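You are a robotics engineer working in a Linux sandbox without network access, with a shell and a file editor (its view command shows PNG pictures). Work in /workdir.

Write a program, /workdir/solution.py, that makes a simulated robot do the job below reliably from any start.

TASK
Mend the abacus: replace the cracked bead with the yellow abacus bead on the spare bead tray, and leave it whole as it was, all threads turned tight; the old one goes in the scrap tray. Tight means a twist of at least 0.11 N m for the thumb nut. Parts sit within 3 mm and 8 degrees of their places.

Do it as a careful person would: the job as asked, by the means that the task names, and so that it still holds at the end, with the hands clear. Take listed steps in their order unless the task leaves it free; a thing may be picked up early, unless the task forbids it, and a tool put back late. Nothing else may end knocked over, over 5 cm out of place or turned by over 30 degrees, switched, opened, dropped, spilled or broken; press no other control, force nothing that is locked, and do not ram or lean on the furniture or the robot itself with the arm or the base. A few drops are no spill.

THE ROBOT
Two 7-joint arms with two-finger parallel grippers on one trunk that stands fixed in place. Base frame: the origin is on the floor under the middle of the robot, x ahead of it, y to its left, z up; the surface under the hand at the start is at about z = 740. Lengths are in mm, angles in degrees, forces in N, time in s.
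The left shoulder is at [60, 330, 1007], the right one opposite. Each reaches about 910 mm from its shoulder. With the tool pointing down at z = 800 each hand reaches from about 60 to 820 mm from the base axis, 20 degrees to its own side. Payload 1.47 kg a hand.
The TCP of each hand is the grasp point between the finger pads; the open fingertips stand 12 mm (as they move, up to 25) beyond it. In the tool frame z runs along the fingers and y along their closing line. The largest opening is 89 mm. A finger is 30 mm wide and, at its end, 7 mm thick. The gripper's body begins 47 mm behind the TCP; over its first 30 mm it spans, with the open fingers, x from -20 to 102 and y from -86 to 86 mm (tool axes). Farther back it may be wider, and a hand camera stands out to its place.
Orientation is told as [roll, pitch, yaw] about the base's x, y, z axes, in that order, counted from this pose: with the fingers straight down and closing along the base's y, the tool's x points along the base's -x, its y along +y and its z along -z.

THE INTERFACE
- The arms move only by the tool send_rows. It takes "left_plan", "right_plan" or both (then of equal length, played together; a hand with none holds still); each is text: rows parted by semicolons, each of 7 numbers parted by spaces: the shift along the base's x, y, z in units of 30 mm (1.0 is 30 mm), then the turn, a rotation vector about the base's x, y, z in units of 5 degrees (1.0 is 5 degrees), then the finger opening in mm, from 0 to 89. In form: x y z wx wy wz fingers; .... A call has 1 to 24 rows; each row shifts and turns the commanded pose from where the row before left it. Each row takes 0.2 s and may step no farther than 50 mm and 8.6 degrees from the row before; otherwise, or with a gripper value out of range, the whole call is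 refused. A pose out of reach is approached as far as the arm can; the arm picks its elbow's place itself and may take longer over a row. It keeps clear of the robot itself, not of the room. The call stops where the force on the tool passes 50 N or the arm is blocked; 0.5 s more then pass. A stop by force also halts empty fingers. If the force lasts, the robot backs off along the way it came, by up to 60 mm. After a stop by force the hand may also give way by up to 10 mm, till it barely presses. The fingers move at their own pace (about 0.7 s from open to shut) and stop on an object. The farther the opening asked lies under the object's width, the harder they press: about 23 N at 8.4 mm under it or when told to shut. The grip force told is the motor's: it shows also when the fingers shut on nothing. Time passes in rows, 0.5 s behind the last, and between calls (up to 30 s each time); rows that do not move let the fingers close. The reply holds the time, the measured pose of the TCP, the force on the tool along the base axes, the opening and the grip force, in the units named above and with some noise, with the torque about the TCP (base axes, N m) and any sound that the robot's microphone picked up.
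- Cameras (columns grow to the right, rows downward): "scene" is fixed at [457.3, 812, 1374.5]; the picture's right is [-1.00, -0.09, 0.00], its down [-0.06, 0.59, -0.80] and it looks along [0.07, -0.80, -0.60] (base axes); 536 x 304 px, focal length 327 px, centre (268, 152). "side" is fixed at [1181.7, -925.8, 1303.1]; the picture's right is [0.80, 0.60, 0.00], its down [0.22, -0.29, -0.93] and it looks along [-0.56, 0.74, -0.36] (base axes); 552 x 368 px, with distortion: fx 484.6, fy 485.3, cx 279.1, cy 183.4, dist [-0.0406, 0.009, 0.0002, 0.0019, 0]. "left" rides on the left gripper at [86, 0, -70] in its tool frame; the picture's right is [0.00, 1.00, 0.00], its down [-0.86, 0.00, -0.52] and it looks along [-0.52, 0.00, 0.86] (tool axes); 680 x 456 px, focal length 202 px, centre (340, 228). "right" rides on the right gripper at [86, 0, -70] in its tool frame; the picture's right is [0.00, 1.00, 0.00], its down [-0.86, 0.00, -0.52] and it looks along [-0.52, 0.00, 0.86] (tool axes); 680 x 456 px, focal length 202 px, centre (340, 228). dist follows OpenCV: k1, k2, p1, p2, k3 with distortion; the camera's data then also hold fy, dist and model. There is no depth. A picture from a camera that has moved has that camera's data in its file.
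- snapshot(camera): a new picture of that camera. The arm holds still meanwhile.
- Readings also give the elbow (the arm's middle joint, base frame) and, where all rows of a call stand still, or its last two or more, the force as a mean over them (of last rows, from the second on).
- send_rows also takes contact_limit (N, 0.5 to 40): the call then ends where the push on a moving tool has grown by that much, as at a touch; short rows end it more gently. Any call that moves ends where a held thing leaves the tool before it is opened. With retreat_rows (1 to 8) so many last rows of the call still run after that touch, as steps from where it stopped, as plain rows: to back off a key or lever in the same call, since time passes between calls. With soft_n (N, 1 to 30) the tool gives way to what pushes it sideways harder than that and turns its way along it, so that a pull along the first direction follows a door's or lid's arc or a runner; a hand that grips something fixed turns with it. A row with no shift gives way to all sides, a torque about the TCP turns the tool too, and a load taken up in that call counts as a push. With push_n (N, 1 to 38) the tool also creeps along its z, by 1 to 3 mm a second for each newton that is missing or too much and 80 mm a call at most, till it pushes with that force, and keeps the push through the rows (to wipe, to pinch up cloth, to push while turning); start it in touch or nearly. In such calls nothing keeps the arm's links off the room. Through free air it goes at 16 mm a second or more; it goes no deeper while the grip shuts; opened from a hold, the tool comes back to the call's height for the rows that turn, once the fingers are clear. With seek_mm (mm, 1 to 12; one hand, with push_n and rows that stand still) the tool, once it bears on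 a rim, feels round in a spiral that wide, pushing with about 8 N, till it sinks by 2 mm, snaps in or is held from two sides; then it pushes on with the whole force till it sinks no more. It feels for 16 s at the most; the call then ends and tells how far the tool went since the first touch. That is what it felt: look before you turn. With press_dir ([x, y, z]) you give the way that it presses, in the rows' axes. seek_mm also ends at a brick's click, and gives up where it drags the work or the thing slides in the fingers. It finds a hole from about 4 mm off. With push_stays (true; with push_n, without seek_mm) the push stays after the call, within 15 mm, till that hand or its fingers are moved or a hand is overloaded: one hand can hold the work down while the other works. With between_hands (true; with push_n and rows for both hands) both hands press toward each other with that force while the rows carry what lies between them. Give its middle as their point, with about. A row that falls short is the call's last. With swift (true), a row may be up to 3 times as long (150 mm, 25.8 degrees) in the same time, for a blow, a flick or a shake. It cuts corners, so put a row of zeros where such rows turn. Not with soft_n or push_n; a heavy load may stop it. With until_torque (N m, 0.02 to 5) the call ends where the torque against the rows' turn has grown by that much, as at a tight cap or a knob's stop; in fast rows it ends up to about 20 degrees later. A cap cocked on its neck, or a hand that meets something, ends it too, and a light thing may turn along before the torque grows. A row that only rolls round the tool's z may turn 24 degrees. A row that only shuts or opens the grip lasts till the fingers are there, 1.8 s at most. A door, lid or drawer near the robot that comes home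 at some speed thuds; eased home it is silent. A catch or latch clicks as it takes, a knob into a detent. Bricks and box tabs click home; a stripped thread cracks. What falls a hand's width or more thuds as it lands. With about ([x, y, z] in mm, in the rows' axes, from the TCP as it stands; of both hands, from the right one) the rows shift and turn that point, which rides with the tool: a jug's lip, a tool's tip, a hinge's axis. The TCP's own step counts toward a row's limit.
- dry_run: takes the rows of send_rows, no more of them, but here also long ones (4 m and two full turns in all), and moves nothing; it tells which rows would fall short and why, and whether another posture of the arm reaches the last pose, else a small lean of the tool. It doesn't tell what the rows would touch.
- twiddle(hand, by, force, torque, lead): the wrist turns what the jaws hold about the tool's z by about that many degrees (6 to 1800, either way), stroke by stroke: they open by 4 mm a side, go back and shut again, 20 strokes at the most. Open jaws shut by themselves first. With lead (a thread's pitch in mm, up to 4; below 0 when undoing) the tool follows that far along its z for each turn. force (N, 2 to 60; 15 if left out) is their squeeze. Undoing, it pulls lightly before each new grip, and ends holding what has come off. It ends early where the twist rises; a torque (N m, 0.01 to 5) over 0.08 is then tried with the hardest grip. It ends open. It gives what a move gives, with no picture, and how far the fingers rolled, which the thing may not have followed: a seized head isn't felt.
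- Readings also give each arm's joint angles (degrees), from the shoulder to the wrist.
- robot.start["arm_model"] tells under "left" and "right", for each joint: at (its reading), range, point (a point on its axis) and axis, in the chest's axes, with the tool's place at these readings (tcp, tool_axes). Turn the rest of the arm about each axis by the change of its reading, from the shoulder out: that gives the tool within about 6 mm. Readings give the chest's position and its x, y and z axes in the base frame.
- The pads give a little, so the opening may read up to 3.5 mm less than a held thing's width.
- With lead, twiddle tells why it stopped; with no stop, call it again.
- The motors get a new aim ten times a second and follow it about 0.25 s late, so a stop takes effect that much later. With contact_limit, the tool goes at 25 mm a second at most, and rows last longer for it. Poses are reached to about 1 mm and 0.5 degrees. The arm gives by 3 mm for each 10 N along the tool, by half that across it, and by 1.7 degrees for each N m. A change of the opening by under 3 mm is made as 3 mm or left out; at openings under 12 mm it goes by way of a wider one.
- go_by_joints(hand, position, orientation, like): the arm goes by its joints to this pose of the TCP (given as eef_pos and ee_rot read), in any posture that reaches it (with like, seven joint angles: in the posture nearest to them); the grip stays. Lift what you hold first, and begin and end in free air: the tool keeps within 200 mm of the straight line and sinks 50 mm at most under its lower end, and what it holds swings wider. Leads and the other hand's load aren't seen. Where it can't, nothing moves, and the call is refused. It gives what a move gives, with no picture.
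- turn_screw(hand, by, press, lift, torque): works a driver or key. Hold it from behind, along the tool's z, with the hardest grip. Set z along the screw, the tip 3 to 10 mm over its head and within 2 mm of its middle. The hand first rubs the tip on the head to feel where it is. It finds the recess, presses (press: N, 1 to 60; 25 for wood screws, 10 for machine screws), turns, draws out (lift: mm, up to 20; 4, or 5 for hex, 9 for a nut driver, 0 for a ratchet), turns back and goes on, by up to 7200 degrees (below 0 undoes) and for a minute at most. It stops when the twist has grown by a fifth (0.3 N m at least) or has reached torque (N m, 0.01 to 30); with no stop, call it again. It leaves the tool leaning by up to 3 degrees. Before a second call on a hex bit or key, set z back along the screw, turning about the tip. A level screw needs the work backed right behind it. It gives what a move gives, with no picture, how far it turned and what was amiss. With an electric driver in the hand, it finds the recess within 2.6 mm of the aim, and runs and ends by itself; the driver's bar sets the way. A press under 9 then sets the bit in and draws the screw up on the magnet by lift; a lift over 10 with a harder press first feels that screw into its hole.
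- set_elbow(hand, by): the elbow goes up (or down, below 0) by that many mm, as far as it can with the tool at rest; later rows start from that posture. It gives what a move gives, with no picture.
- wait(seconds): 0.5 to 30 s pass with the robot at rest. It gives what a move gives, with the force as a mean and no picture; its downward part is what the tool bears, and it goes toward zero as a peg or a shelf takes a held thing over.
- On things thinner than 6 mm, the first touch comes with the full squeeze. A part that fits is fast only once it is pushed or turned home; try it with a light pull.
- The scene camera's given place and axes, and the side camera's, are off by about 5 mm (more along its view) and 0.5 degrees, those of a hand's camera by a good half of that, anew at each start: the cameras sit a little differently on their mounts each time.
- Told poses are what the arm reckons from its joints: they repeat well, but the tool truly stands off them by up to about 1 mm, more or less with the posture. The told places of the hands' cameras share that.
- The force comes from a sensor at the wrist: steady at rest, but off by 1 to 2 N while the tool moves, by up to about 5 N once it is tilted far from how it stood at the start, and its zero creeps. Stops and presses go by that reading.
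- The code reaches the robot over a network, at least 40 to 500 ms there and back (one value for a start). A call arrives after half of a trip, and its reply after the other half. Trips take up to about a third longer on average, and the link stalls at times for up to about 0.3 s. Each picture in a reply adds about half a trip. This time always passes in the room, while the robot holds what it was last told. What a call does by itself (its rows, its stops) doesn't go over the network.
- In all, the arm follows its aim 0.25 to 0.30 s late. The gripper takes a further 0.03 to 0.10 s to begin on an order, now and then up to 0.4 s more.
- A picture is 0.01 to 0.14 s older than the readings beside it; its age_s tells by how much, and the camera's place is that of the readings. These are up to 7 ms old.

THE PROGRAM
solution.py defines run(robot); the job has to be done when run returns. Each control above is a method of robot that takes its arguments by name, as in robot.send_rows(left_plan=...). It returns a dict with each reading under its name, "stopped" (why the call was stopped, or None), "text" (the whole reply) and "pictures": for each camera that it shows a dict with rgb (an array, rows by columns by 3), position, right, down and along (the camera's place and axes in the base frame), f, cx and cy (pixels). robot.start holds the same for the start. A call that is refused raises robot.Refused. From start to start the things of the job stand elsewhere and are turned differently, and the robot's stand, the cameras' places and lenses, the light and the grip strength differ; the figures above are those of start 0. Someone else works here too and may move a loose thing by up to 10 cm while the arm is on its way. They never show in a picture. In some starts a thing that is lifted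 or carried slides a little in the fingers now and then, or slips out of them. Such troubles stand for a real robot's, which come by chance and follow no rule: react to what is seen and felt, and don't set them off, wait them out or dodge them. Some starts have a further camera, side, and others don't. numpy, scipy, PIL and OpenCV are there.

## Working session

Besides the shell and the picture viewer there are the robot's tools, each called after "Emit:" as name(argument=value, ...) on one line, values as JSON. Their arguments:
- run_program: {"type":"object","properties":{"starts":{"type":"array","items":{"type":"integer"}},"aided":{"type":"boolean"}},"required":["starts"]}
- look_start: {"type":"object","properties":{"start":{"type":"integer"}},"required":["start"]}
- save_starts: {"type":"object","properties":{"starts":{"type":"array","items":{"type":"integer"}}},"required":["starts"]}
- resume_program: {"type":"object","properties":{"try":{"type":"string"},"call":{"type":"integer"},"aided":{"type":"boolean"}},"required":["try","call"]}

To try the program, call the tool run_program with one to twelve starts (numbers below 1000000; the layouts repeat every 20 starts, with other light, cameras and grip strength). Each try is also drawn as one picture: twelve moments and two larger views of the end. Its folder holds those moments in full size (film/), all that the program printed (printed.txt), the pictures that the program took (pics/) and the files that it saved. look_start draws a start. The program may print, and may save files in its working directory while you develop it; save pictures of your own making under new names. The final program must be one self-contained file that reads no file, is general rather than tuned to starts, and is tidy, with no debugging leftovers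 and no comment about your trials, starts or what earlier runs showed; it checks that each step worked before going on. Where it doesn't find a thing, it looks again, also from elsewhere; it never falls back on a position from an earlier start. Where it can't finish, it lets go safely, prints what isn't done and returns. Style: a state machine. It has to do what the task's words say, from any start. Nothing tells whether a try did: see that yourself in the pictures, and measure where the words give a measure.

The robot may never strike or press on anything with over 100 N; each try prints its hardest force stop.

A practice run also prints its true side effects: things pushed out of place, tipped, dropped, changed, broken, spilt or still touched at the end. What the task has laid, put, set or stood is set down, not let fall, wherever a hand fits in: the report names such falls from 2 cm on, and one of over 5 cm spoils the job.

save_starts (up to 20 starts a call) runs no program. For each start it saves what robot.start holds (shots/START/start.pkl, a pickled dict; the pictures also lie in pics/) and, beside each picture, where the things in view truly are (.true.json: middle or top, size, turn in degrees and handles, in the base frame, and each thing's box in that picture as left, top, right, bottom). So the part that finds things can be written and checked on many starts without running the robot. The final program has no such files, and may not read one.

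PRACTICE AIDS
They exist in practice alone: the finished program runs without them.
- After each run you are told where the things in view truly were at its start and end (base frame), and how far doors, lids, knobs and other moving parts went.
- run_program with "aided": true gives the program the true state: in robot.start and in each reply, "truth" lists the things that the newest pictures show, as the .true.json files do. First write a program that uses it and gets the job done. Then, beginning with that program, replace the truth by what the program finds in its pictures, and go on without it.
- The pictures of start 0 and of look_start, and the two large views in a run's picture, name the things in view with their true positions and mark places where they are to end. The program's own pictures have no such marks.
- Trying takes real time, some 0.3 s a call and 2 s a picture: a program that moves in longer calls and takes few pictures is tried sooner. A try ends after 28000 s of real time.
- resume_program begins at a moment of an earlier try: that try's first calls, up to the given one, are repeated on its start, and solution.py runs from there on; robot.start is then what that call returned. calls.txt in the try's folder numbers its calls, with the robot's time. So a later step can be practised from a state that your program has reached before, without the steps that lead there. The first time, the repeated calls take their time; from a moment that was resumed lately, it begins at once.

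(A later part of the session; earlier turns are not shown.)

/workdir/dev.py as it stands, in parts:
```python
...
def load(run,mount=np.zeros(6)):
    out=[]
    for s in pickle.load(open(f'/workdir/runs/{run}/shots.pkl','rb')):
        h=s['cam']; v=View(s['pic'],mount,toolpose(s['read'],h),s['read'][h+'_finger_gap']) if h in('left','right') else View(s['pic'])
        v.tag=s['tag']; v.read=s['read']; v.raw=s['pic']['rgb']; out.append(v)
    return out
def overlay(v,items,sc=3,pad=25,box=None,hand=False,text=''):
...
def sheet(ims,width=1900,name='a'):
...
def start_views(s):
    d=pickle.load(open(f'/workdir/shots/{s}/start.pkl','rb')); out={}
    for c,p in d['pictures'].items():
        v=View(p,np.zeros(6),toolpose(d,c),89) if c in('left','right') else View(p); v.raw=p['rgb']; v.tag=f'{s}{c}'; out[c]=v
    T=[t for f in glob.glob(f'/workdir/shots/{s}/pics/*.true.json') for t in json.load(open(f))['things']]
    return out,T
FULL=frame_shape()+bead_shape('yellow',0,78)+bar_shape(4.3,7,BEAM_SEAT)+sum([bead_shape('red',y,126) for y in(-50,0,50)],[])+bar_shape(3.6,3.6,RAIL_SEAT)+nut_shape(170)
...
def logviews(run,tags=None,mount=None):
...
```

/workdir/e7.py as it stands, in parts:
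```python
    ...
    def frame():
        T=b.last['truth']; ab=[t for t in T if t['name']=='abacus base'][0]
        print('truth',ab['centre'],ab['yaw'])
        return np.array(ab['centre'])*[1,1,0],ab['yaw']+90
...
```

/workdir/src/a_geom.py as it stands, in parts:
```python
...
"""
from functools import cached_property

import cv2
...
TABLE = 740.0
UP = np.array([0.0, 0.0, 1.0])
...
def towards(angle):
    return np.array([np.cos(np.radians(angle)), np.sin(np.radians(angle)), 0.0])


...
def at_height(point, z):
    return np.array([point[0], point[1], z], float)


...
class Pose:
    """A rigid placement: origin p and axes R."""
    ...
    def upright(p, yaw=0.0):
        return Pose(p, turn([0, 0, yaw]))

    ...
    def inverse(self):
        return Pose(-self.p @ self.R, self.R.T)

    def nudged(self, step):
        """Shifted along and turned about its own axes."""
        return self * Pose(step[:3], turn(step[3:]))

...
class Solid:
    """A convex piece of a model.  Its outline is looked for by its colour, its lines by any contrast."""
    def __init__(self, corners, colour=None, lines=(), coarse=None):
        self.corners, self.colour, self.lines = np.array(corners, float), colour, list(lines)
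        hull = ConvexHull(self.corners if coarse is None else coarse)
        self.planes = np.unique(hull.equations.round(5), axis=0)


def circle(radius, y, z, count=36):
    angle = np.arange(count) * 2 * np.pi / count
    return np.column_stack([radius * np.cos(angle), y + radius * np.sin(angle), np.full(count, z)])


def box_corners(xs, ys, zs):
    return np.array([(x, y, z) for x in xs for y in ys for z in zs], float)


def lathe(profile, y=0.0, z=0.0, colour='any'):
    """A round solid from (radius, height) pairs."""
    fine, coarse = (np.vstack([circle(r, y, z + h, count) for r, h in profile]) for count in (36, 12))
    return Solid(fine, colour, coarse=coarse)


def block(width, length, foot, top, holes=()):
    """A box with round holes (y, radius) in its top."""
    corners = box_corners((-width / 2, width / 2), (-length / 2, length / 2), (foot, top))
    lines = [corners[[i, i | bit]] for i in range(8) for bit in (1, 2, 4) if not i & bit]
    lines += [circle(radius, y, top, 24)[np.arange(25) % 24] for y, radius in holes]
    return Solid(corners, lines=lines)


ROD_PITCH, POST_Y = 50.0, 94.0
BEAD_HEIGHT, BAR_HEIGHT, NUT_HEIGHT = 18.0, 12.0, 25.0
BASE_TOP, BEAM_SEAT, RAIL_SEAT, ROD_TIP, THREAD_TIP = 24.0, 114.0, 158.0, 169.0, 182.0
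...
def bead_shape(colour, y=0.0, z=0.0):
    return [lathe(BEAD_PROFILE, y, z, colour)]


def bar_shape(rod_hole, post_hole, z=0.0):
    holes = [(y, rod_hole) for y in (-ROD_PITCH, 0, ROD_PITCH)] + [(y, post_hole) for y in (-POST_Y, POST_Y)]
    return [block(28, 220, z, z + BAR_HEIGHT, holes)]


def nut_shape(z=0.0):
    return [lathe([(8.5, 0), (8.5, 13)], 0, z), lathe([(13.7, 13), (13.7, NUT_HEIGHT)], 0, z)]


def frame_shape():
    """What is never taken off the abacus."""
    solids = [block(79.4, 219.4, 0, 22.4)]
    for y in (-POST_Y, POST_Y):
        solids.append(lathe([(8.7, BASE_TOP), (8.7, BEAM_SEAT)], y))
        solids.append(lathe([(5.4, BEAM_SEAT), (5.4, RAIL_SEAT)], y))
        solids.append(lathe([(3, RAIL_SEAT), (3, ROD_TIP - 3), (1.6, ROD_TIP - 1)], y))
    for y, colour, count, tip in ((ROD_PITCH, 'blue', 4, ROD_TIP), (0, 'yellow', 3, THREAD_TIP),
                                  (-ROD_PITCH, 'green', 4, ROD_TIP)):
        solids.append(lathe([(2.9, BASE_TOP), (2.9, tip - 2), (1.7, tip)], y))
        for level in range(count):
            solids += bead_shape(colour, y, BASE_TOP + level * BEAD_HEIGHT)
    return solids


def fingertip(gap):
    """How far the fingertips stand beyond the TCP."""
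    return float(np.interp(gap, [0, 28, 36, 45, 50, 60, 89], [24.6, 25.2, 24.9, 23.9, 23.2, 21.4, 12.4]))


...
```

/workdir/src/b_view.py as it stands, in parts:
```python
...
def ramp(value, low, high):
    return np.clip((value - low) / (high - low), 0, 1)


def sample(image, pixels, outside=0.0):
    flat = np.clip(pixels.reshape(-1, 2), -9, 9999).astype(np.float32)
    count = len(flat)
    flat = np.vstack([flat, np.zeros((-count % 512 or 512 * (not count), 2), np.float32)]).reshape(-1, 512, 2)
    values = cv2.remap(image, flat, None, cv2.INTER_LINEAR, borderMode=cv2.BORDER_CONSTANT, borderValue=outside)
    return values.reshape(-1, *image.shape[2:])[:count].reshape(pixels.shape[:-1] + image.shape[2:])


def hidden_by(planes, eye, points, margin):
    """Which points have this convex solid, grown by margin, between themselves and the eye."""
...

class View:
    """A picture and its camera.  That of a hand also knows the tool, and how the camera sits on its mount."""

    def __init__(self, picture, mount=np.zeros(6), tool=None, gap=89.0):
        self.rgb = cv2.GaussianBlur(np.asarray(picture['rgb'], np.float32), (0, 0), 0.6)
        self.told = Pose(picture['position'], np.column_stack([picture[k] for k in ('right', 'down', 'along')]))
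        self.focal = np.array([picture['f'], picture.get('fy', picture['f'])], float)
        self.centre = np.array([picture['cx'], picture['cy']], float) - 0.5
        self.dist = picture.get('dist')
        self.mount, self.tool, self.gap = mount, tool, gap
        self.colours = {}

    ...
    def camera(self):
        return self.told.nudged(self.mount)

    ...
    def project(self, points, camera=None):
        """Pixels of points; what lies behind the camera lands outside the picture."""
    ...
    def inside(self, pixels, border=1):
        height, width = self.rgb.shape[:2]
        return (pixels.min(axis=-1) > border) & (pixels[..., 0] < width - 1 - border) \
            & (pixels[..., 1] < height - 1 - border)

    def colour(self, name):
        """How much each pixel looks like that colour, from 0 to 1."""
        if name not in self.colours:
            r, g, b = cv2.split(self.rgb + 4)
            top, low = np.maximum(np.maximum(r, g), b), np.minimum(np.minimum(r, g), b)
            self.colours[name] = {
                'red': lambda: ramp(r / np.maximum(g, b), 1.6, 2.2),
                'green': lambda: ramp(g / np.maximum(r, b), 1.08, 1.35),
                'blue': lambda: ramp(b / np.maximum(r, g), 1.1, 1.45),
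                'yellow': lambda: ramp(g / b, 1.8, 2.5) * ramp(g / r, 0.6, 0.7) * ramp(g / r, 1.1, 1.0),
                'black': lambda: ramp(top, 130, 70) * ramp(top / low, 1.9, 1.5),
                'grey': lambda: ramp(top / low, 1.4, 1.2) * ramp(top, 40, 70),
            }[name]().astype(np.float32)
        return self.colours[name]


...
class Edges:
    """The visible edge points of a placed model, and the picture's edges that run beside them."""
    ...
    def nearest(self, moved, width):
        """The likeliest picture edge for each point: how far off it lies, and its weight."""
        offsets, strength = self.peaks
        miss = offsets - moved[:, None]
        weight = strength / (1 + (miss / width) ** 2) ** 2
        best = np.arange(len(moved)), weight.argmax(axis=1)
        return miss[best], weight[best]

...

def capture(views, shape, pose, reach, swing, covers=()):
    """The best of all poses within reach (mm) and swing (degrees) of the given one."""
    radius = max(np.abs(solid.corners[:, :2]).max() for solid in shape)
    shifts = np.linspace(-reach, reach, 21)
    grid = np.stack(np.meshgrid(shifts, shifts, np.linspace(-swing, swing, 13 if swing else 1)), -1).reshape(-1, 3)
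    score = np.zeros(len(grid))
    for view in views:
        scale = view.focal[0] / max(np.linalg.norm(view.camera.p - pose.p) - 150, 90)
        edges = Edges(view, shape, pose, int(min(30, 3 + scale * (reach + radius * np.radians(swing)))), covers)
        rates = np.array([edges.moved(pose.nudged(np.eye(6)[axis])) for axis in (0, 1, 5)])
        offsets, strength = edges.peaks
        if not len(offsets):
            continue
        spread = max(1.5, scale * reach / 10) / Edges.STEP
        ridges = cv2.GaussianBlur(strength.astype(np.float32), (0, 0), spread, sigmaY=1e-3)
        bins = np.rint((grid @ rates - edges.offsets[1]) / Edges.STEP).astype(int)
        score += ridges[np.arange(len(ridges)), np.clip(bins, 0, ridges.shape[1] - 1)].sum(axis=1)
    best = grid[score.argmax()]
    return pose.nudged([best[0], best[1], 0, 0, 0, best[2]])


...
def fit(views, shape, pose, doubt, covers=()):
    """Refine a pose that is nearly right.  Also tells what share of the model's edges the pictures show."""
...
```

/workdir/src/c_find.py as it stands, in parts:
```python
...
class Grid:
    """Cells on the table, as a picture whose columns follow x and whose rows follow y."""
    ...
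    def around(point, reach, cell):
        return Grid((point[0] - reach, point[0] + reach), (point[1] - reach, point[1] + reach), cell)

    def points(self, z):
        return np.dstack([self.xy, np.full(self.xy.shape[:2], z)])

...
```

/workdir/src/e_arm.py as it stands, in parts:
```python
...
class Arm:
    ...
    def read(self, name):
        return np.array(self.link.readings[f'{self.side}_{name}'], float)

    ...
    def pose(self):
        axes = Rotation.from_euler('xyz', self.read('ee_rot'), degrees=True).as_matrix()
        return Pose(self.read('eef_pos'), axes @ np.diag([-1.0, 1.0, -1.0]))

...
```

View /workdir/v/a.png

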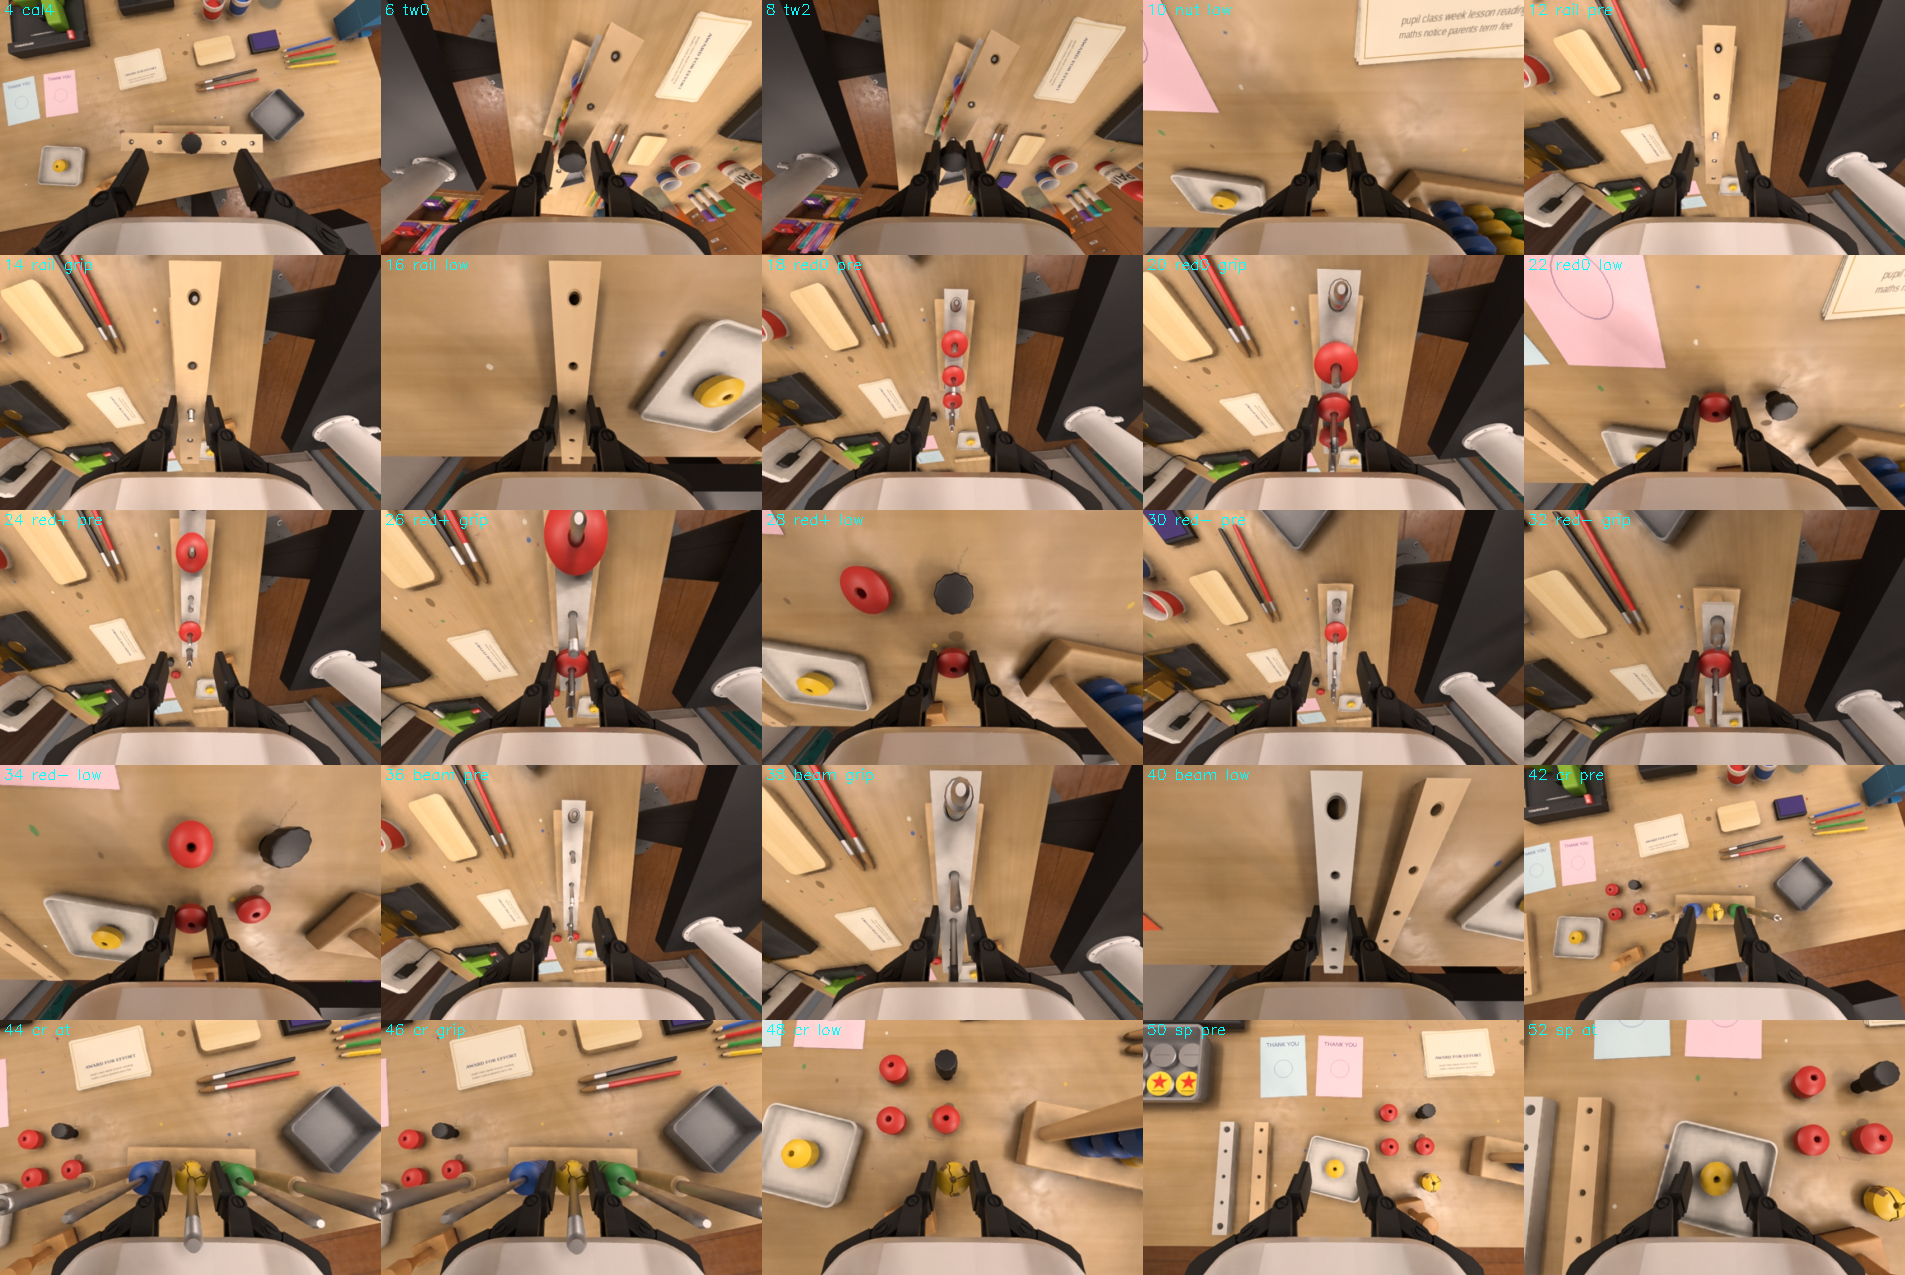

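```bash
cd /workdir && cat > t7.py <<'E'
from dev import *
def med(rgb):
    s=rgb[::3,::3]; r,g,b=cv2.split(s+1)
    wood=(g>70)&(r>1.02*g)&(r<1.4*g)&(g>1.12*b)&(g<1.8*b)
    m=np.median(s[wood],0); return m,wood.mean()
o=[]
for s in range(20):
    V,T=start_views(s)
    for c in('left','right'):
        m,w=med(V[c].rgb); o.append([*m,m[0]/m[1],m[1]/m[2],w])
o=np.array(o); print(np.percentile(o,[0,10,50,90,100],axis=0))
V=load('008_start10'); o=np.array([[*m,m[0]/m[1],m[1]/m[2],w] for m,w in(med(v.rgb) for v in V)]); print(np.percentile(o,[0,10,50,90,100],axis=0))
def tray(w,l,h,r=9,taper=0):
    ring=lambda w,l,z:np.vstack([circle(r,0,z,16)+[x,y,0] for x in(r-w/2,w/2-r) for y in(r-l/2,l/2-r)])
    return [Solid(np.vstack([ring(w-taper,l-taper,0),ring(w,l,h)]),'any')]
ims=[]
for s,xy in((21,(615,-265)),(26,(640,-160)),(28,(540,-265)),(22,(540,-300)),(24,(540,-150)),(25,(600,-200)),(27,(560,-300)),(29,(540,-150))):
    V=logviews(f'010_start{s}',['first','map','cal'])
    for v in V: v.mount=V[-1].mount
    g=Grid((350,800),(-450,0),1.5)
    for v in (V[0],V[min(5,len(V)-1)]):
        ims.append(sample(v.rgb,v.project(g.points(766))).astype('u1'))
sheet(ims,1800)
E
python3 t7.py
```

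```text
[[162.89 139.54  99.75   1.1    1.29   0.25]
 [175.18 145.61 103.25   1.14   1.31   0.29]
 [189.23 158.73 116.01   1.18   1.37   0.32]
 [213.56 182.15 139.06   1.24   1.42   0.44]
 [230.65 203.85 157.65   1.29   1.46   0.52]]
[[155.66 130.76  91.41   1.19   1.33   0.36]
 [179.17 140.88  99.86   1.27   1.37   0.44]
 [191.55 149.4  106.44   1.28   1.4    0.58]
 [202.66 158.88 115.28   1.29   1.44   0.72]
 [211.76 165.2  120.12   1.29   1.45   0.79]]
```

View /workdir/v/a.png

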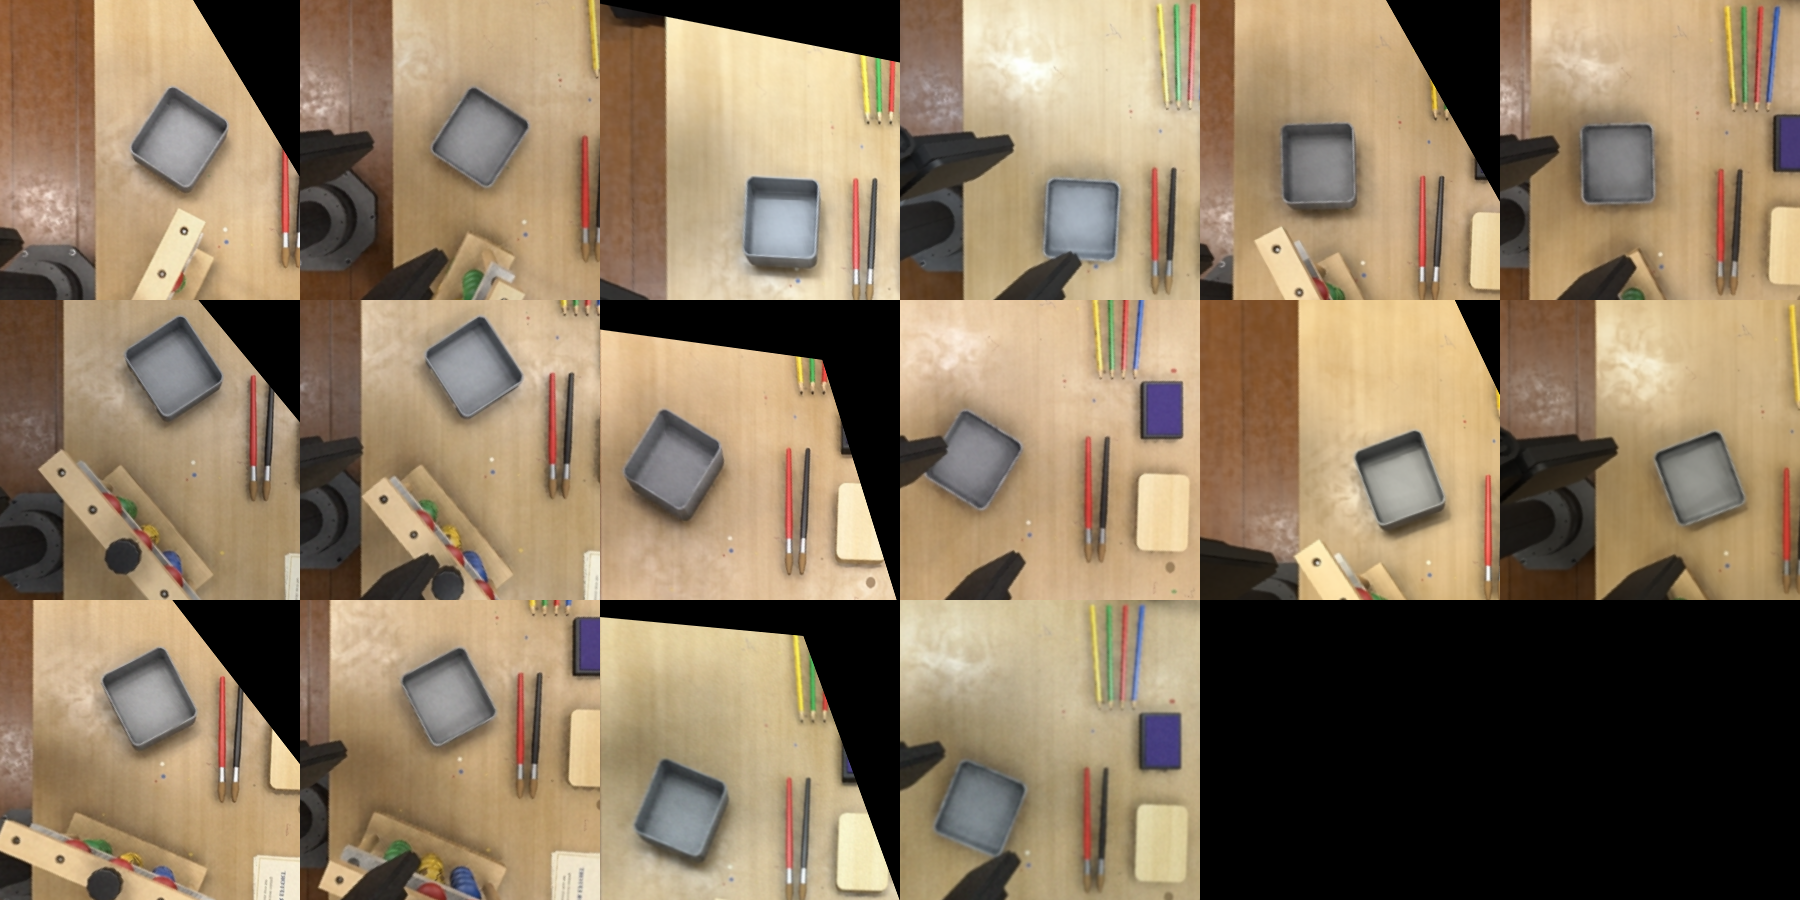

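```bash
cd /workdir && python3 - <<'E'
import re
a=open('src/a_geom.py').read()
a=a.replace('''from functools import cached_property
''','''from copy import copy
from functools import cached_property
''')
a=a.replace('''        self.planes = np.unique(hull.equations.round(5), axis=0)
''','''        self.planes = np.unique(hull.equations.round(5), axis=0)

    def shifted(self, vector):
        moved = copy(self)
        moved.corners, moved.lines = self.corners + vector, [line + vector for line in self.lines]
        moved.planes = self.planes - np.outer(self.planes[:, :3] @ vector, [0, 0, 0, 1])
        return moved
''')
a=a.replace('''def bar_shape(rod_hole, post_hole, z=0.0):''','''def bar_shape(rod_hole, post_hole):''').replace("block(28, 220, z, z + BAR_HEIGHT, holes)","block(28, 220, 0, BAR_HEIGHT, holes)")
a=a.replace('''def nut_shape(z=0.0):
    return [lathe([(8.5, 0), (8.5, 13)], 0, z), lathe([(13.7, 13), (13.7, NUT_HEIGHT)], 0, z)]
''','''def nut_shape():
    return [lathe([(8.5, 0), (8.5, 13)]), lathe([(13.7, 13), (13.7, NUT_HEIGHT)])]


def tray_shape(width=108.0, length=118.0, height=36.0):
    rim = np.vstack([circle(10, 0, 0, 16) + [x * (width / 2 - 10), y * (length / 2 - 10), 0]
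                     for x in (-1, 1) for y in (-1, 1)])
    return [Solid(np.vstack([rim, rim + height * UP]), 'grey')]
''')
open('src/a_geom.py','w').write(a)
b=open('src/b_view.py').read()
b=b.replace('''class View:
''','''WOOD = np.array([190.0, 160.0, 117.0], np.float32)


def balanced(rgb):
    """Scaled so that the table has the same colour in every picture."""
    pixels = rgb[::3, ::3]
    r, g, b = cv2.split(pixels + 1)
    wood = (g > 70) & (r > 1.02 * g) & (r < 1.4 * g) & (g > 1.12 * b) & (g < 1.8 * b)
    return rgb * WOOD / np.median(pixels[wood], axis=0) if wood.mean() > 0.08 else rgb


class View:
''')
b=b.replace('''(0, 0), 0.6)
''','''(0, 0), 0.6)
        if tool is not None:
            self.rgb = balanced(self.rgb)
''')
open('src/b_view.py','w').write(b)
d=open('dev.py').read()
d=re.sub(r"FULL=.*\n","sh=lambda S,y,z:[s.shifted(np.array([0,y,z],float)) for s in S]\nFULL=frame_shape()+bead_shape('yellow',0,78)+sh(bar_shape(4.3,7),0,BEAM_SEAT)+sum([bead_shape('red',y,126) for y in(-50,0,50)],[])+sh(bar_shape(3.6,3.6),0,RAIL_SEAT)+sh(nut_shape(),0,170)\n",d)
open('dev.py','w').write(d)
E
cat > t8.py <<'E'
from dev import *
ims=[]
for s,xy in((21,(618,-243)),(26,(620,-122)),(28,(528,-205)),(22,(610,-350)),(25,(650,-180)),(27,(572,-305))):
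    V=logviews(f'010_start{s}',['first','map','cal'])
    for v in V: v.mount=V[-1].mount
    S=tray_shape(); V2=[V[0],V[5]]
    c=[fit(V2,S,capture(V2,S,Pose.upright([*xy,740],y),15,10),(5,5,0,0,0,5)) for y in range(0,180,15)]
    p,q=max(c,key=lambda a:a[1]); print(p.p,'%.1f %.2f'%(p.yaw,q))
    V3=V[:7]
    def sc(x):
        S=tray_shape(*x); pp=fit(V2,S,p,(5,5,0,0,0,5))[0]
        return -np.concatenate([(lambda e:e.nearest(np.zeros(len(e.points)),1.)[1] if len(e.points) else [])(Edges(v,S,pp,2)) for v in V3]).mean()
    print(sorted((round(sc((w,w+d,h)),3),w,w+d,h) for w in(104,106,108,110) for d in(8,10,12) for h in(30,34,38,42))[:3])
    if s in(21,26): ims+=[overlay(v,[(S,p)],3) for v in (V[0],V[3],V[5],V[6])]
sheet(ims)
E
time python3 t8.py
```

```text
[ 618.65 -244.45  740.  ] 33.3 0.53
[(np.float64(-0.539), 104, 112, 30), (np.float64(-0.53), 104, 114, 30), (np.float64(-0.51), 104, 116, 30)]
[ 621.97 -114.21  740.  ] 3.1 0.58
[(np.float64(-0.513), 104, 112, 30), (np.float64(-0.485), 104, 114, 30), (np.float64(-0.452), 104, 116, 30)]
[ 525.67 -206.28  740.  ] -3.4 0.60
[(np.float64(-0.472), 104, 112, 30), (np.float64(-0.442), 104, 114, 30), (np.float64(-0.417), 106, 114, 30)]
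[ 619.28 -354.42  740.  ] 57.0 0.45
[(np.float64(-0.288), 110, 118, 34), (np.float64(-0.288), 110, 120, 34), (np.float64(-0.281), 110, 122, 34)]
[ 642.   -178.19  740.  ] 69.9 0.58
[(np.float64(-0.255), 110, 122, 30), (np.float64(-0.25), 108, 116, 38), (np.float64(-0.245), 108, 118, 38)]
[ 579.39 -305.68  740.  ] 63.3 0.55
[(np.float64(-0.315), 110, 118, 34), (np.float64(-0.309), 110, 120, 34), (np.float64(-0.294), 108, 118, 38)]
real	0m12.219s
user	0m14.994s
sys	0m0.113s
```

```bash
cd /workdir && cat > t8.py <<'E'
from dev import *
ims=[]
for s,xy,yaw in((26,(622,-120),3),(28,(527,-206),-3)):
    V=logviews(f'010_start{s}',['first','map','cal'])
    for v in V: v.mount=V[-1].mount
    g=Grid.around(xy,80,0.5)
    for z in(770,778):
      for i in (0,5,6):
        v=V[i]; im=sample(v.rgb,v.project(g.points(z))).clip(0,255).astype('u1').copy()
        for k in range(0,320,20): im[k,:6]=255; im[:6,k]=255; im[k,157:163]=(255,0,0); im[157:163,k]=(255,0,0)
        cv2.putText(im,'%d %d'%(z,i),(8,24),0,0.5,(0,255,255),1); ims.append(im); 
      print([(V[i].camera.p-[*xy,z]).round() for i in(0,5,6)])
sheet(ims,1920)
E
python3 t8.py
```

```text
[array([ 86., 295., 363.]), array([ 28., -73., 392.]), array([-76., 227., 392.])]
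[array([ 86., 295., 355.]), array([ 28., -73., 384.]), array([-76., 227., 384.])]
[array([ 99., 216., 355.]), array([ 47.,  11., 384.]), array([ 20., 312., 384.])]
[array([ 99., 216., 347.]), array([ 47.,  11., 376.]), array([ 20., 312., 376.])]
```

View /workdir/v/a.png

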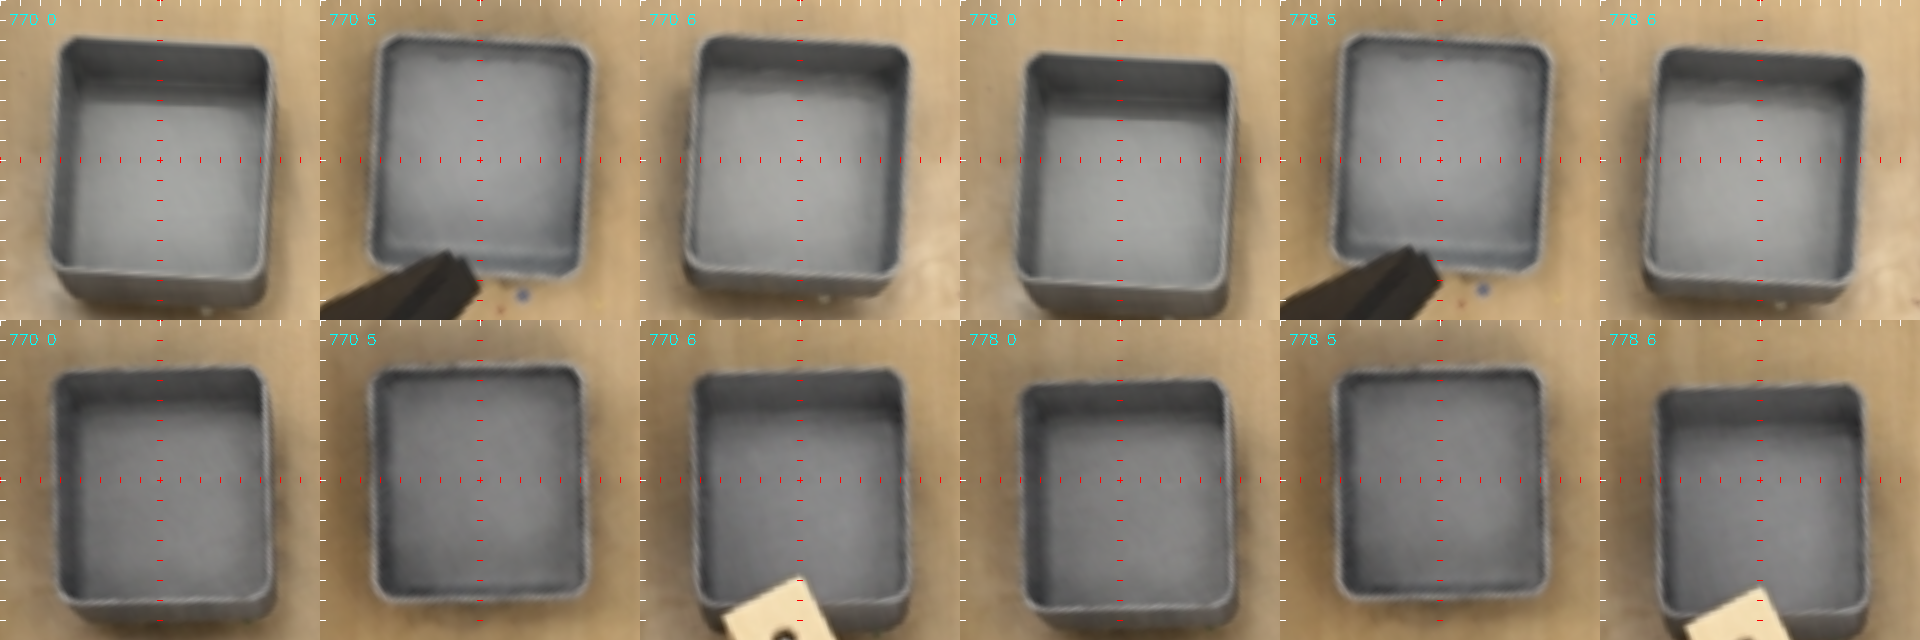

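```bash
cd /workdir && python3 - <<'E'
a=open('src/a_geom.py').read()
i=a.index('def tray_shape'); j=a.index('def frame_shape')
a=a[:i]+a[j:]
a=a.replace('''def fingertip(gap):''','''def abacus_bounds():
    return [block(84, 224, 0, BASE_TOP + 2), block(40, 224, 0, ROD_TIP + 3), block(32, 32, 0, 198)]


def fingertip(gap):''')
a+='''

def hand_points(gap):
    """Points on those sides of the hand and wrist that may meet things on the table, in the tool frame."""
    tip, half = fingertip(gap), gap / 2
    rings = [((-15, 0, 15), half + 9, tip), ((-15, 15), half + 14, tip - 20), ((-16, 16), half + 22, -20),
             ((-16, 16), half + 42, -52), ((-38, 0, 38, 102), 30, -50), ((-38, 38), 65, -52), ((-38, 38), 65, -100),
             ((-48,), 30, -100), ((-50,), 35, -140), ((-55,), 35, -180), ((-60,), 35, -220)]
    return np.vstack([box_corners(xs, (-y, y), (z,)) for xs, y, z in rings])
'''
open('src/a_geom.py','w').write(a)
b=open('src/b_view.py').read()
b=b.replace('''                'grey': lambda: ramp(top / low, 1.4, 1.2) * ramp(top, 40, 70),
''','''                'pale': lambda: ramp(g / b, 1.25, 1.15) * ramp(top, 50, 80),
                'grey': lambda: ramp(top / low, 1.35, 1.2) * ramp(top, 40, 60) * ramp(top, 190, 165),
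                'wood': lambda: ramp(np.abs(r / g - 1.16), 0.15, 0.09) * ramp(np.abs(g / b - 1.33), 0.29, 0.23)
                * ramp(g, 50, 70),
''')
b=b.replace('''    def colour(self, name):''','''    def shows(self, points, covers=()):
        """Which points are in the picture, and behind neither the hand nor the covers."""
        shown = self.inside(self.project(points), 3)
        for solids, placement in list(covers) + ([(self.hand, self.tool)] if self.hand else []):
            local = placement.inverse()
            for solid in solids:
                shown[shown] = ~hidden_by(solid.planes, local(self.camera.p), local(points[shown]), 4.0)
        return shown

    def colour(self, name):''')
b=b.replace('''def capture(views, shape, pose, reach, swing, covers=()):
    """The best of all poses within reach (mm) and swing (degrees) of the given one."""''','''def capture(views, shape, pose, reach, swing, covers=(), axes=(0, 1, 5)):
    """The best of all poses within reach (mm, along two axes) and swing (degrees, about one) of the given one."""''')
b=b.replace("for axis in (0, 1, 5)])","for axis in axes])")
b=b.replace('''    best = grid[score.argmax()]
    return pose.nudged([best[0], best[1], 0, 0, 0, best[2]])''','''    return pose.nudged(grid[score.argmax()] @ np.eye(6)[list(axes)]) if score.any() else pose''')
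open('src/b_view.py','w').write(b)
E
cat > src/c_find.py <<'E'


# ---------------------------------------------------------------- finding things

class Grid:
    """Cells on the table, as a picture whose columns follow x and whose rows follow y."""

    def __init__(self, xs, ys, cell):
        self.origin, self.cell = np.array([xs[0], ys[0]], float), cell
        self.xy = np.stack(np.meshgrid(np.arange(*xs, cell), np.arange(*ys, cell)), axis=-1).astype(float)

    @staticmethod
    def around(point, reach, cell):
        return Grid((point[0] - reach, point[0] + reach), (point[1] - reach, point[1] + reach), cell)

    def points(self, z):
        return np.dstack([self.xy, np.full(self.xy.shape[:2], z)])

    def read(self, layer, points, outside=0.0):
        return sample(layer, (np.asarray(points)[..., :2] - self.origin) / self.cell, outside)

    def slid(self, layer, vector):
        """What the layer holds at that offset from each cell."""
        return self.read(layer, self.xy + vector[:2])

    def blurred(self, layer, width):
        return cv2.GaussianBlur(layer.astype(np.float32), (0, 0), width / self.cell)

    def ring_mean(self, layer, inner, outer):
        steps = np.arange(-int(outer / self.cell), int(outer / self.cell) + 1) * self.cell
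        radius = np.hypot(*np.meshgrid(steps, steps))
        ring = ((radius >= inner) & (radius <= outer)).astype(np.float32)
        return cv2.filter2D(layer.astype(np.float32), -1, ring / ring.sum(), borderType=cv2.BORDER_CONSTANT)

    def paint(self, layer, points, value):
        """Fill the outline of these points."""
        cells = np.rint((points[:, :2] - self.origin) / self.cell).astype(np.int32)
        cv2.fillConvexPoly(layer, cv2.convexHull(cells), value)

    def peaks(self, score_at, yaws, least, spacing):
        """Up to four poses on the table at which the score peaks, the best first."""
        best, best_yaw = np.zeros(self.xy.shape[:2], np.float32), np.zeros(self.xy.shape[:2])
        for yaw in yaws:
            score = score_at(yaw)
            best_yaw[score > best] = yaw
            best = np.maximum(best, score)
        poses = []
        while len(poses) < 4 and best.max() > least:
            point = self.xy.reshape(-1, 2)[best.argmax()]
            poses.append(Pose.upright(at_height(point, TABLE), best_yaw.flat[best.argmax()]))
            best[np.linalg.norm(self.xy - point, axis=-1) < spacing] = 0
        return poses


def search_abacus(views):
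    """Rough poses of the abacus, from its three coloured stacks of beads."""
    grid = Grid((150, 950), (-550, 550), 5.0)
    stacks = []
    for colour, levels in (('blue', (35, 60, 85)), ('yellow', (35, 50, 70)), ('green', (35, 60, 85))):
        stacks.append([grid.blurred(np.mean([sample(view.colour(colour), view.project(grid.points(TABLE + z)))
                                             for z in levels], axis=0), 7.5) for view in views])

    def score_at(yaw):
        step = towards(yaw + 90) * ROD_PITCH
        return sum(np.cbrt(np.maximum(grid.slid(blue, step) - blue / 2, 0) * yellow
                           * np.maximum(grid.slid(green, -step) - green / 2, 0))
                   for blue, yellow, green in zip(*stacks))

    return grid.peaks(score_at, np.arange(-180, 180, 5.0), 0.12, 60)


def search_round(view, grid, covers, colour, radius, height):
    """Rough places of a round thing of that colour."""
    points = grid.points(TABLE + height)
    layer = sample(view.colour(colour), view.project(points)) * view.shows(points, covers)
    score = grid.ring_mean(layer, 0, radius) - 2 * grid.ring_mean(layer, 1.5 * radius, 2 * radius)
    return grid.peaks(lambda yaw: score, [0.0], 0.3, 1.6 * radius)


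def search_bar(view, grid, covers, colour):
    """Rough poses of a bar of that colour, from its five dark holes."""
    points = grid.points(TABLE + BAR_HEIGHT)
    pixels, shown = view.project(points), view.shows(points, covers)
    light = sample(view.rgb, pixels).mean(axis=-1)
    holes = (ramp(grid.blurred(light, 2) / (grid.ring_mean(light, 8, 12) + 1), 0.95, 0.75) * shown).astype(np.float32)
    face = grid.ring_mean(sample(view.colour(colour), pixels) * shown, 0, 8)

    def score_at(yaw):
        along = towards(yaw + 90)
        return np.mean([grid.slid(holes, y * along) for y in (-POST_Y, -ROD_PITCH, 0, ROD_PITCH, POST_Y)], axis=0) \
            * np.mean([grid.slid(face - holes, y * along) for y in (-72, -25, 25, 72)], axis=0)

    return grid.peaks(score_at, np.arange(-90, 90, 2.0), 0.3, 25)


def search_scrap_tray(view, covers):
    """The middle of the plain grey tray that stands free on the table, or None."""
    grid = Grid.around(view.camera.p, 1.3 * (view.camera.p[2] - TABLE), 3.0)
    points = grid.points(TABLE + 15)
    pixels, shown = view.project(points), view.shows(points, covers)
    grey, wood = (sample(view.colour(colour), pixels) * shown for colour in ('grey', 'wood'))
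    score = grid.ring_mean(grey, 0, 66) * (grid.ring_mean(shown, 0, 66) > 0.95) \
        * (grid.ring_mean(wood, 90, 110) > 0.6 * grid.ring_mean(shown, 90, 110))
    found = grid.peaks(lambda yaw: score, [0.0], 0.65, 100)
    return found[0].p if found else None


class TableMap:
    """How high things stand on the table, as far as the hands' cameras tell."""
    LOW, TALL, ABACUS = 30, 75, 198

    def __init__(self):
        self.grid = Grid((150, 1050), (-750, 1000), 4.0)
        self.height = np.full(self.grid.xy.shape[:2], self.TALL, np.uint8)

    def update(self, view, covers, parts):
        """Enter what a view shows; the known parts are left out."""
        points = self.grid.points(TABLE)
        near = np.linalg.norm(self.grid.xy - view.camera.p[:2], axis=-1) < 1.2 * (view.camera.p[2] - TABLE)
        shown, open_air = np.zeros_like(near), np.zeros_like(near)
        shown[near] = view.shows(points[near], covers)
        shown = cv2.erode(shown.astype(np.uint8), np.ones((5, 5))) > 0
        open_air[shown] = view.shows(points[shown], parts)
        pixels = view.project(points)
        light = self.grid.blurred(np.log(sample(view.rgb, pixels) + 6), 2.5)
        edge = np.hypot(*(cv2.Sobel(light, -1, *order) for order in ((1, 0), (0, 1)))).max(axis=-1) > 0.8
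        foreign = sample(view.colour('wood'), pixels) < 0.5
        tall = cv2.morphologyEx((foreign & (sample(view.colour('pale'), pixels) < 0.5)).astype(np.uint8),
                                cv2.MORPH_OPEN, np.ones((3, 3))) > 0
        busy = (edge | foreign) & ~(cv2.dilate((shown & ~open_air).astype(np.uint8), np.ones((5, 5))) > 0)
        _, labels, sizes, _ = cv2.connectedComponentsWithStats(busy.astype(np.uint8))
        busy &= sizes[labels, cv2.CC_STAT_AREA] > 25
        self.height[shown] = (busy * np.where(tall, self.TALL, self.LOW))[shown]

    def room(self, abacus, outlines, tray=None):
        """Distances to what stands about, for a look-up by Room; the tray at that point does not count."""
        grid, height = self.grid, self.height.copy()
        bare = cv2.morphologyEx((height == 0).astype(np.uint8), cv2.MORPH_OPEN, np.ones((9, 9)))
        top = np.zeros_like(height)
        if bare.any():
            grid.paint(top, grid.xy[bare > 0], 1)
        height *= cv2.erode(top, np.ones((5, 5)))
        if tray is not None:
            height[(np.linalg.norm(grid.xy - tray[:2], axis=-1) < 95) & (height == self.LOW)] = 0
        for outline in outlines:
            grid.paint(height, outline, self.LOW)
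        grid.paint(height, abacus(box_corners((-40, 40), (-110, 110), (0,))), self.ABACUS)
        distance = lambda free: cv2.distanceTransform(free.astype(np.uint8), cv2.DIST_L2, 5) * grid.cell
        return Room(grid, distance(top), {level: distance(height < level)
                                          for level in (self.LOW, self.TALL, self.ABACUS)})


class Room:
    """The free space on the table."""

    def __init__(self, grid, to_edge, to_things):
        self.grid, self.to_edge, self.to_things = grid, to_edge, to_things

    def clearance(self, points, places):
        """For each place, how far these points, set down there, stay from all things that reach their height."""
        least = np.full(len(places), 99.0)
        for level, distance in self.to_things.items():
            low = points[points[:, 2] < level + 6]
            if len(low):
                least = np.minimum(least, self.grid.read(distance, places[:, None] + low, 99.0).min(axis=1))
        return least

    def inland(self, points, places):
        """For each place, how far these points stay from the table's edge."""
        return self.grid.read(self.to_edge, places[:, None] + points).min(axis=1)
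E
cat > t9.py <<'E'
from dev import *
ims=[]
for s in (21,22,24,25,26,27,28,29):
    V=logviews(f'010_start{s}',['first','map','cal']); M=TableMap()
    for v in V: v.mount=V[-1].mount
    p=search_abacus(V[:1])[0]; p=capture(V[:1],FULL,p,25,6); p=capture(V[:1],FULL,p,6,2); p,q=fit(V[:3],FULL,p,(5,5,1,0,0,3))
    C=[(abacus_bounds(),p)]; t=time.time()
    for v in V: M.update(v,C,[])
    t=time.time()-t
    tr=[search_scrap_tray(v,C) for v in V]
    sp=[[a.p[:2].astype(int).tolist() for a in search_round(v,Grid.around(v.camera.p,450,2.),C,'yellow',18,13)] for v in V[-3:]]
    print(s,p.p[:2],'%.2f %.2fs'%(q,t/len(V)),[None if a is None else a[:2].astype(int).tolist() for a in tr],sp)
    R=M.room(p,[]); im=np.dstack([255-M.height*3]*3).astype('u1'); im[R.to_edge==0]=(60,60,120); im[R.to_things[198]==0]=(255,0,0); im[(R.to_things[30]>15)&(R.to_edge>30)]=(150,255,150)
    ims.append(cv2.resize(np.ascontiguousarray(im.swapaxes(0,1)[::-1,::-1]),None,fx=1.4,fy=1.4))
sheet(ims)
E
python3 t9.py
```

```text
Traceback (most recent call last):
  File "/workdir/t9.py", line 6, in <module>
    p=search_abacus(V[:1])[0]; p=capture(V[:1],FULL,p,25,6); p=capture(V[:1],FULL,p,6,2); p,q=fit(V[:3],FULL,p,(5,5,1,0,0,3))
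      ~~~~~~~~~~~~~~~~~~~~^^^
IndexError: list index out of range
```

View /workdir/v/a.png

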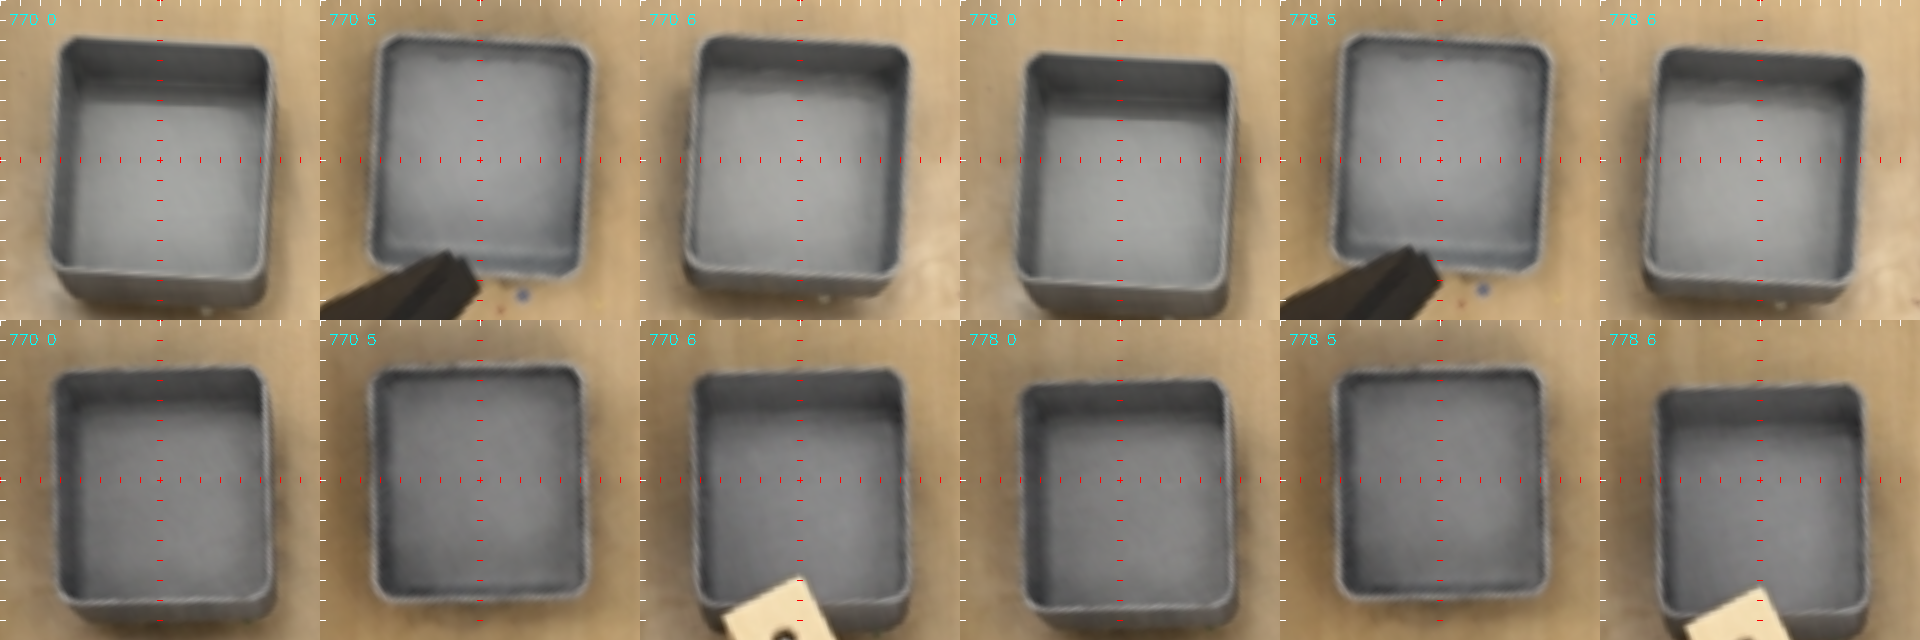

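```bash
cd /workdir && sed -i 's/search_abacus(V\[:1\])/search_abacus(V)/' t9.py && python3 t9.py
```

```text
21 [587.11  14.94] 0.91 0.09s [[617, -251], [620, -251], [619, -250], [630, -280], None, [621, -248], [616, -255], None, None] [[[645, 393]], [[644, 392], [810, 812], [806, 748]], [[642, 392]]]
22 [569.6  -95.55] 0.89 0.08s [[609, -354], [613, -355], [612, -355], [609, -355], [614, -357], [611, -353], [615, -363], None, [991, 318]] [[[618, 203]], [[617, 203], [761, 711], [759, 651]], [[617, 203], [761, 589], [765, 649]]]
24 [548.27 178.65] 0.90 0.08s [[457, -218], None, [455, -217], None, None, [486, -198], [457, -217], None, [858, 633]] [[[491, 375]], [[491, 376], [661, 810], [659, 750]], [[491, 375]]]
25 [646.63  54.29] 0.89 0.08s [[645, -188], [651, -187], [647, -188], None, None, [649, -183], [653, -198], None, None] [[[692, 387]], [[692, 389], [812, 739], [812, 799]], [[692, 387], [812, 859], [820, 735], [820, 801]]]
26 [647.41 188.24] 0.90 0.09s [[617, -127], None, [616, -127], None, None, [622, -145], [621, -126], None, None] [[[626, 433]], [[624, 430], [762, 802], [762, 740]], [[624, 429], [762, 867]]]
27 [545.37 -53.56] 0.90 0.08s [[571, -308], [577, -310], [571, -308], [570, -308], [574, -312], [573, -307], [576, -313], None, [909, 532]] [[[586, 300]], [[586, 300], [710, 710], [708, 652]], [[587, 300], [711, 590], [709, 648]]]
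28 [572.47  41.33] 0.90 0.08s [[524, -210], [549, -204], [524, -211], [535, -207], None, [524, -206], [965, 476], None, None] [[[574, 381], [700, -318]], [[575, 380], [707, 804], [707, 742]], [[578, 381], [706, 869]]]
29 [542.56 161.82] 0.84 0.08s [[466, -144], None, [465, -145], None, None, [467, -138], [468, -141], None, [893, 486]] [[[522, 424]], [[521, 423], [661, 735], [661, 795], [661, 849]], [[521, 422], [659, 860]]]
```

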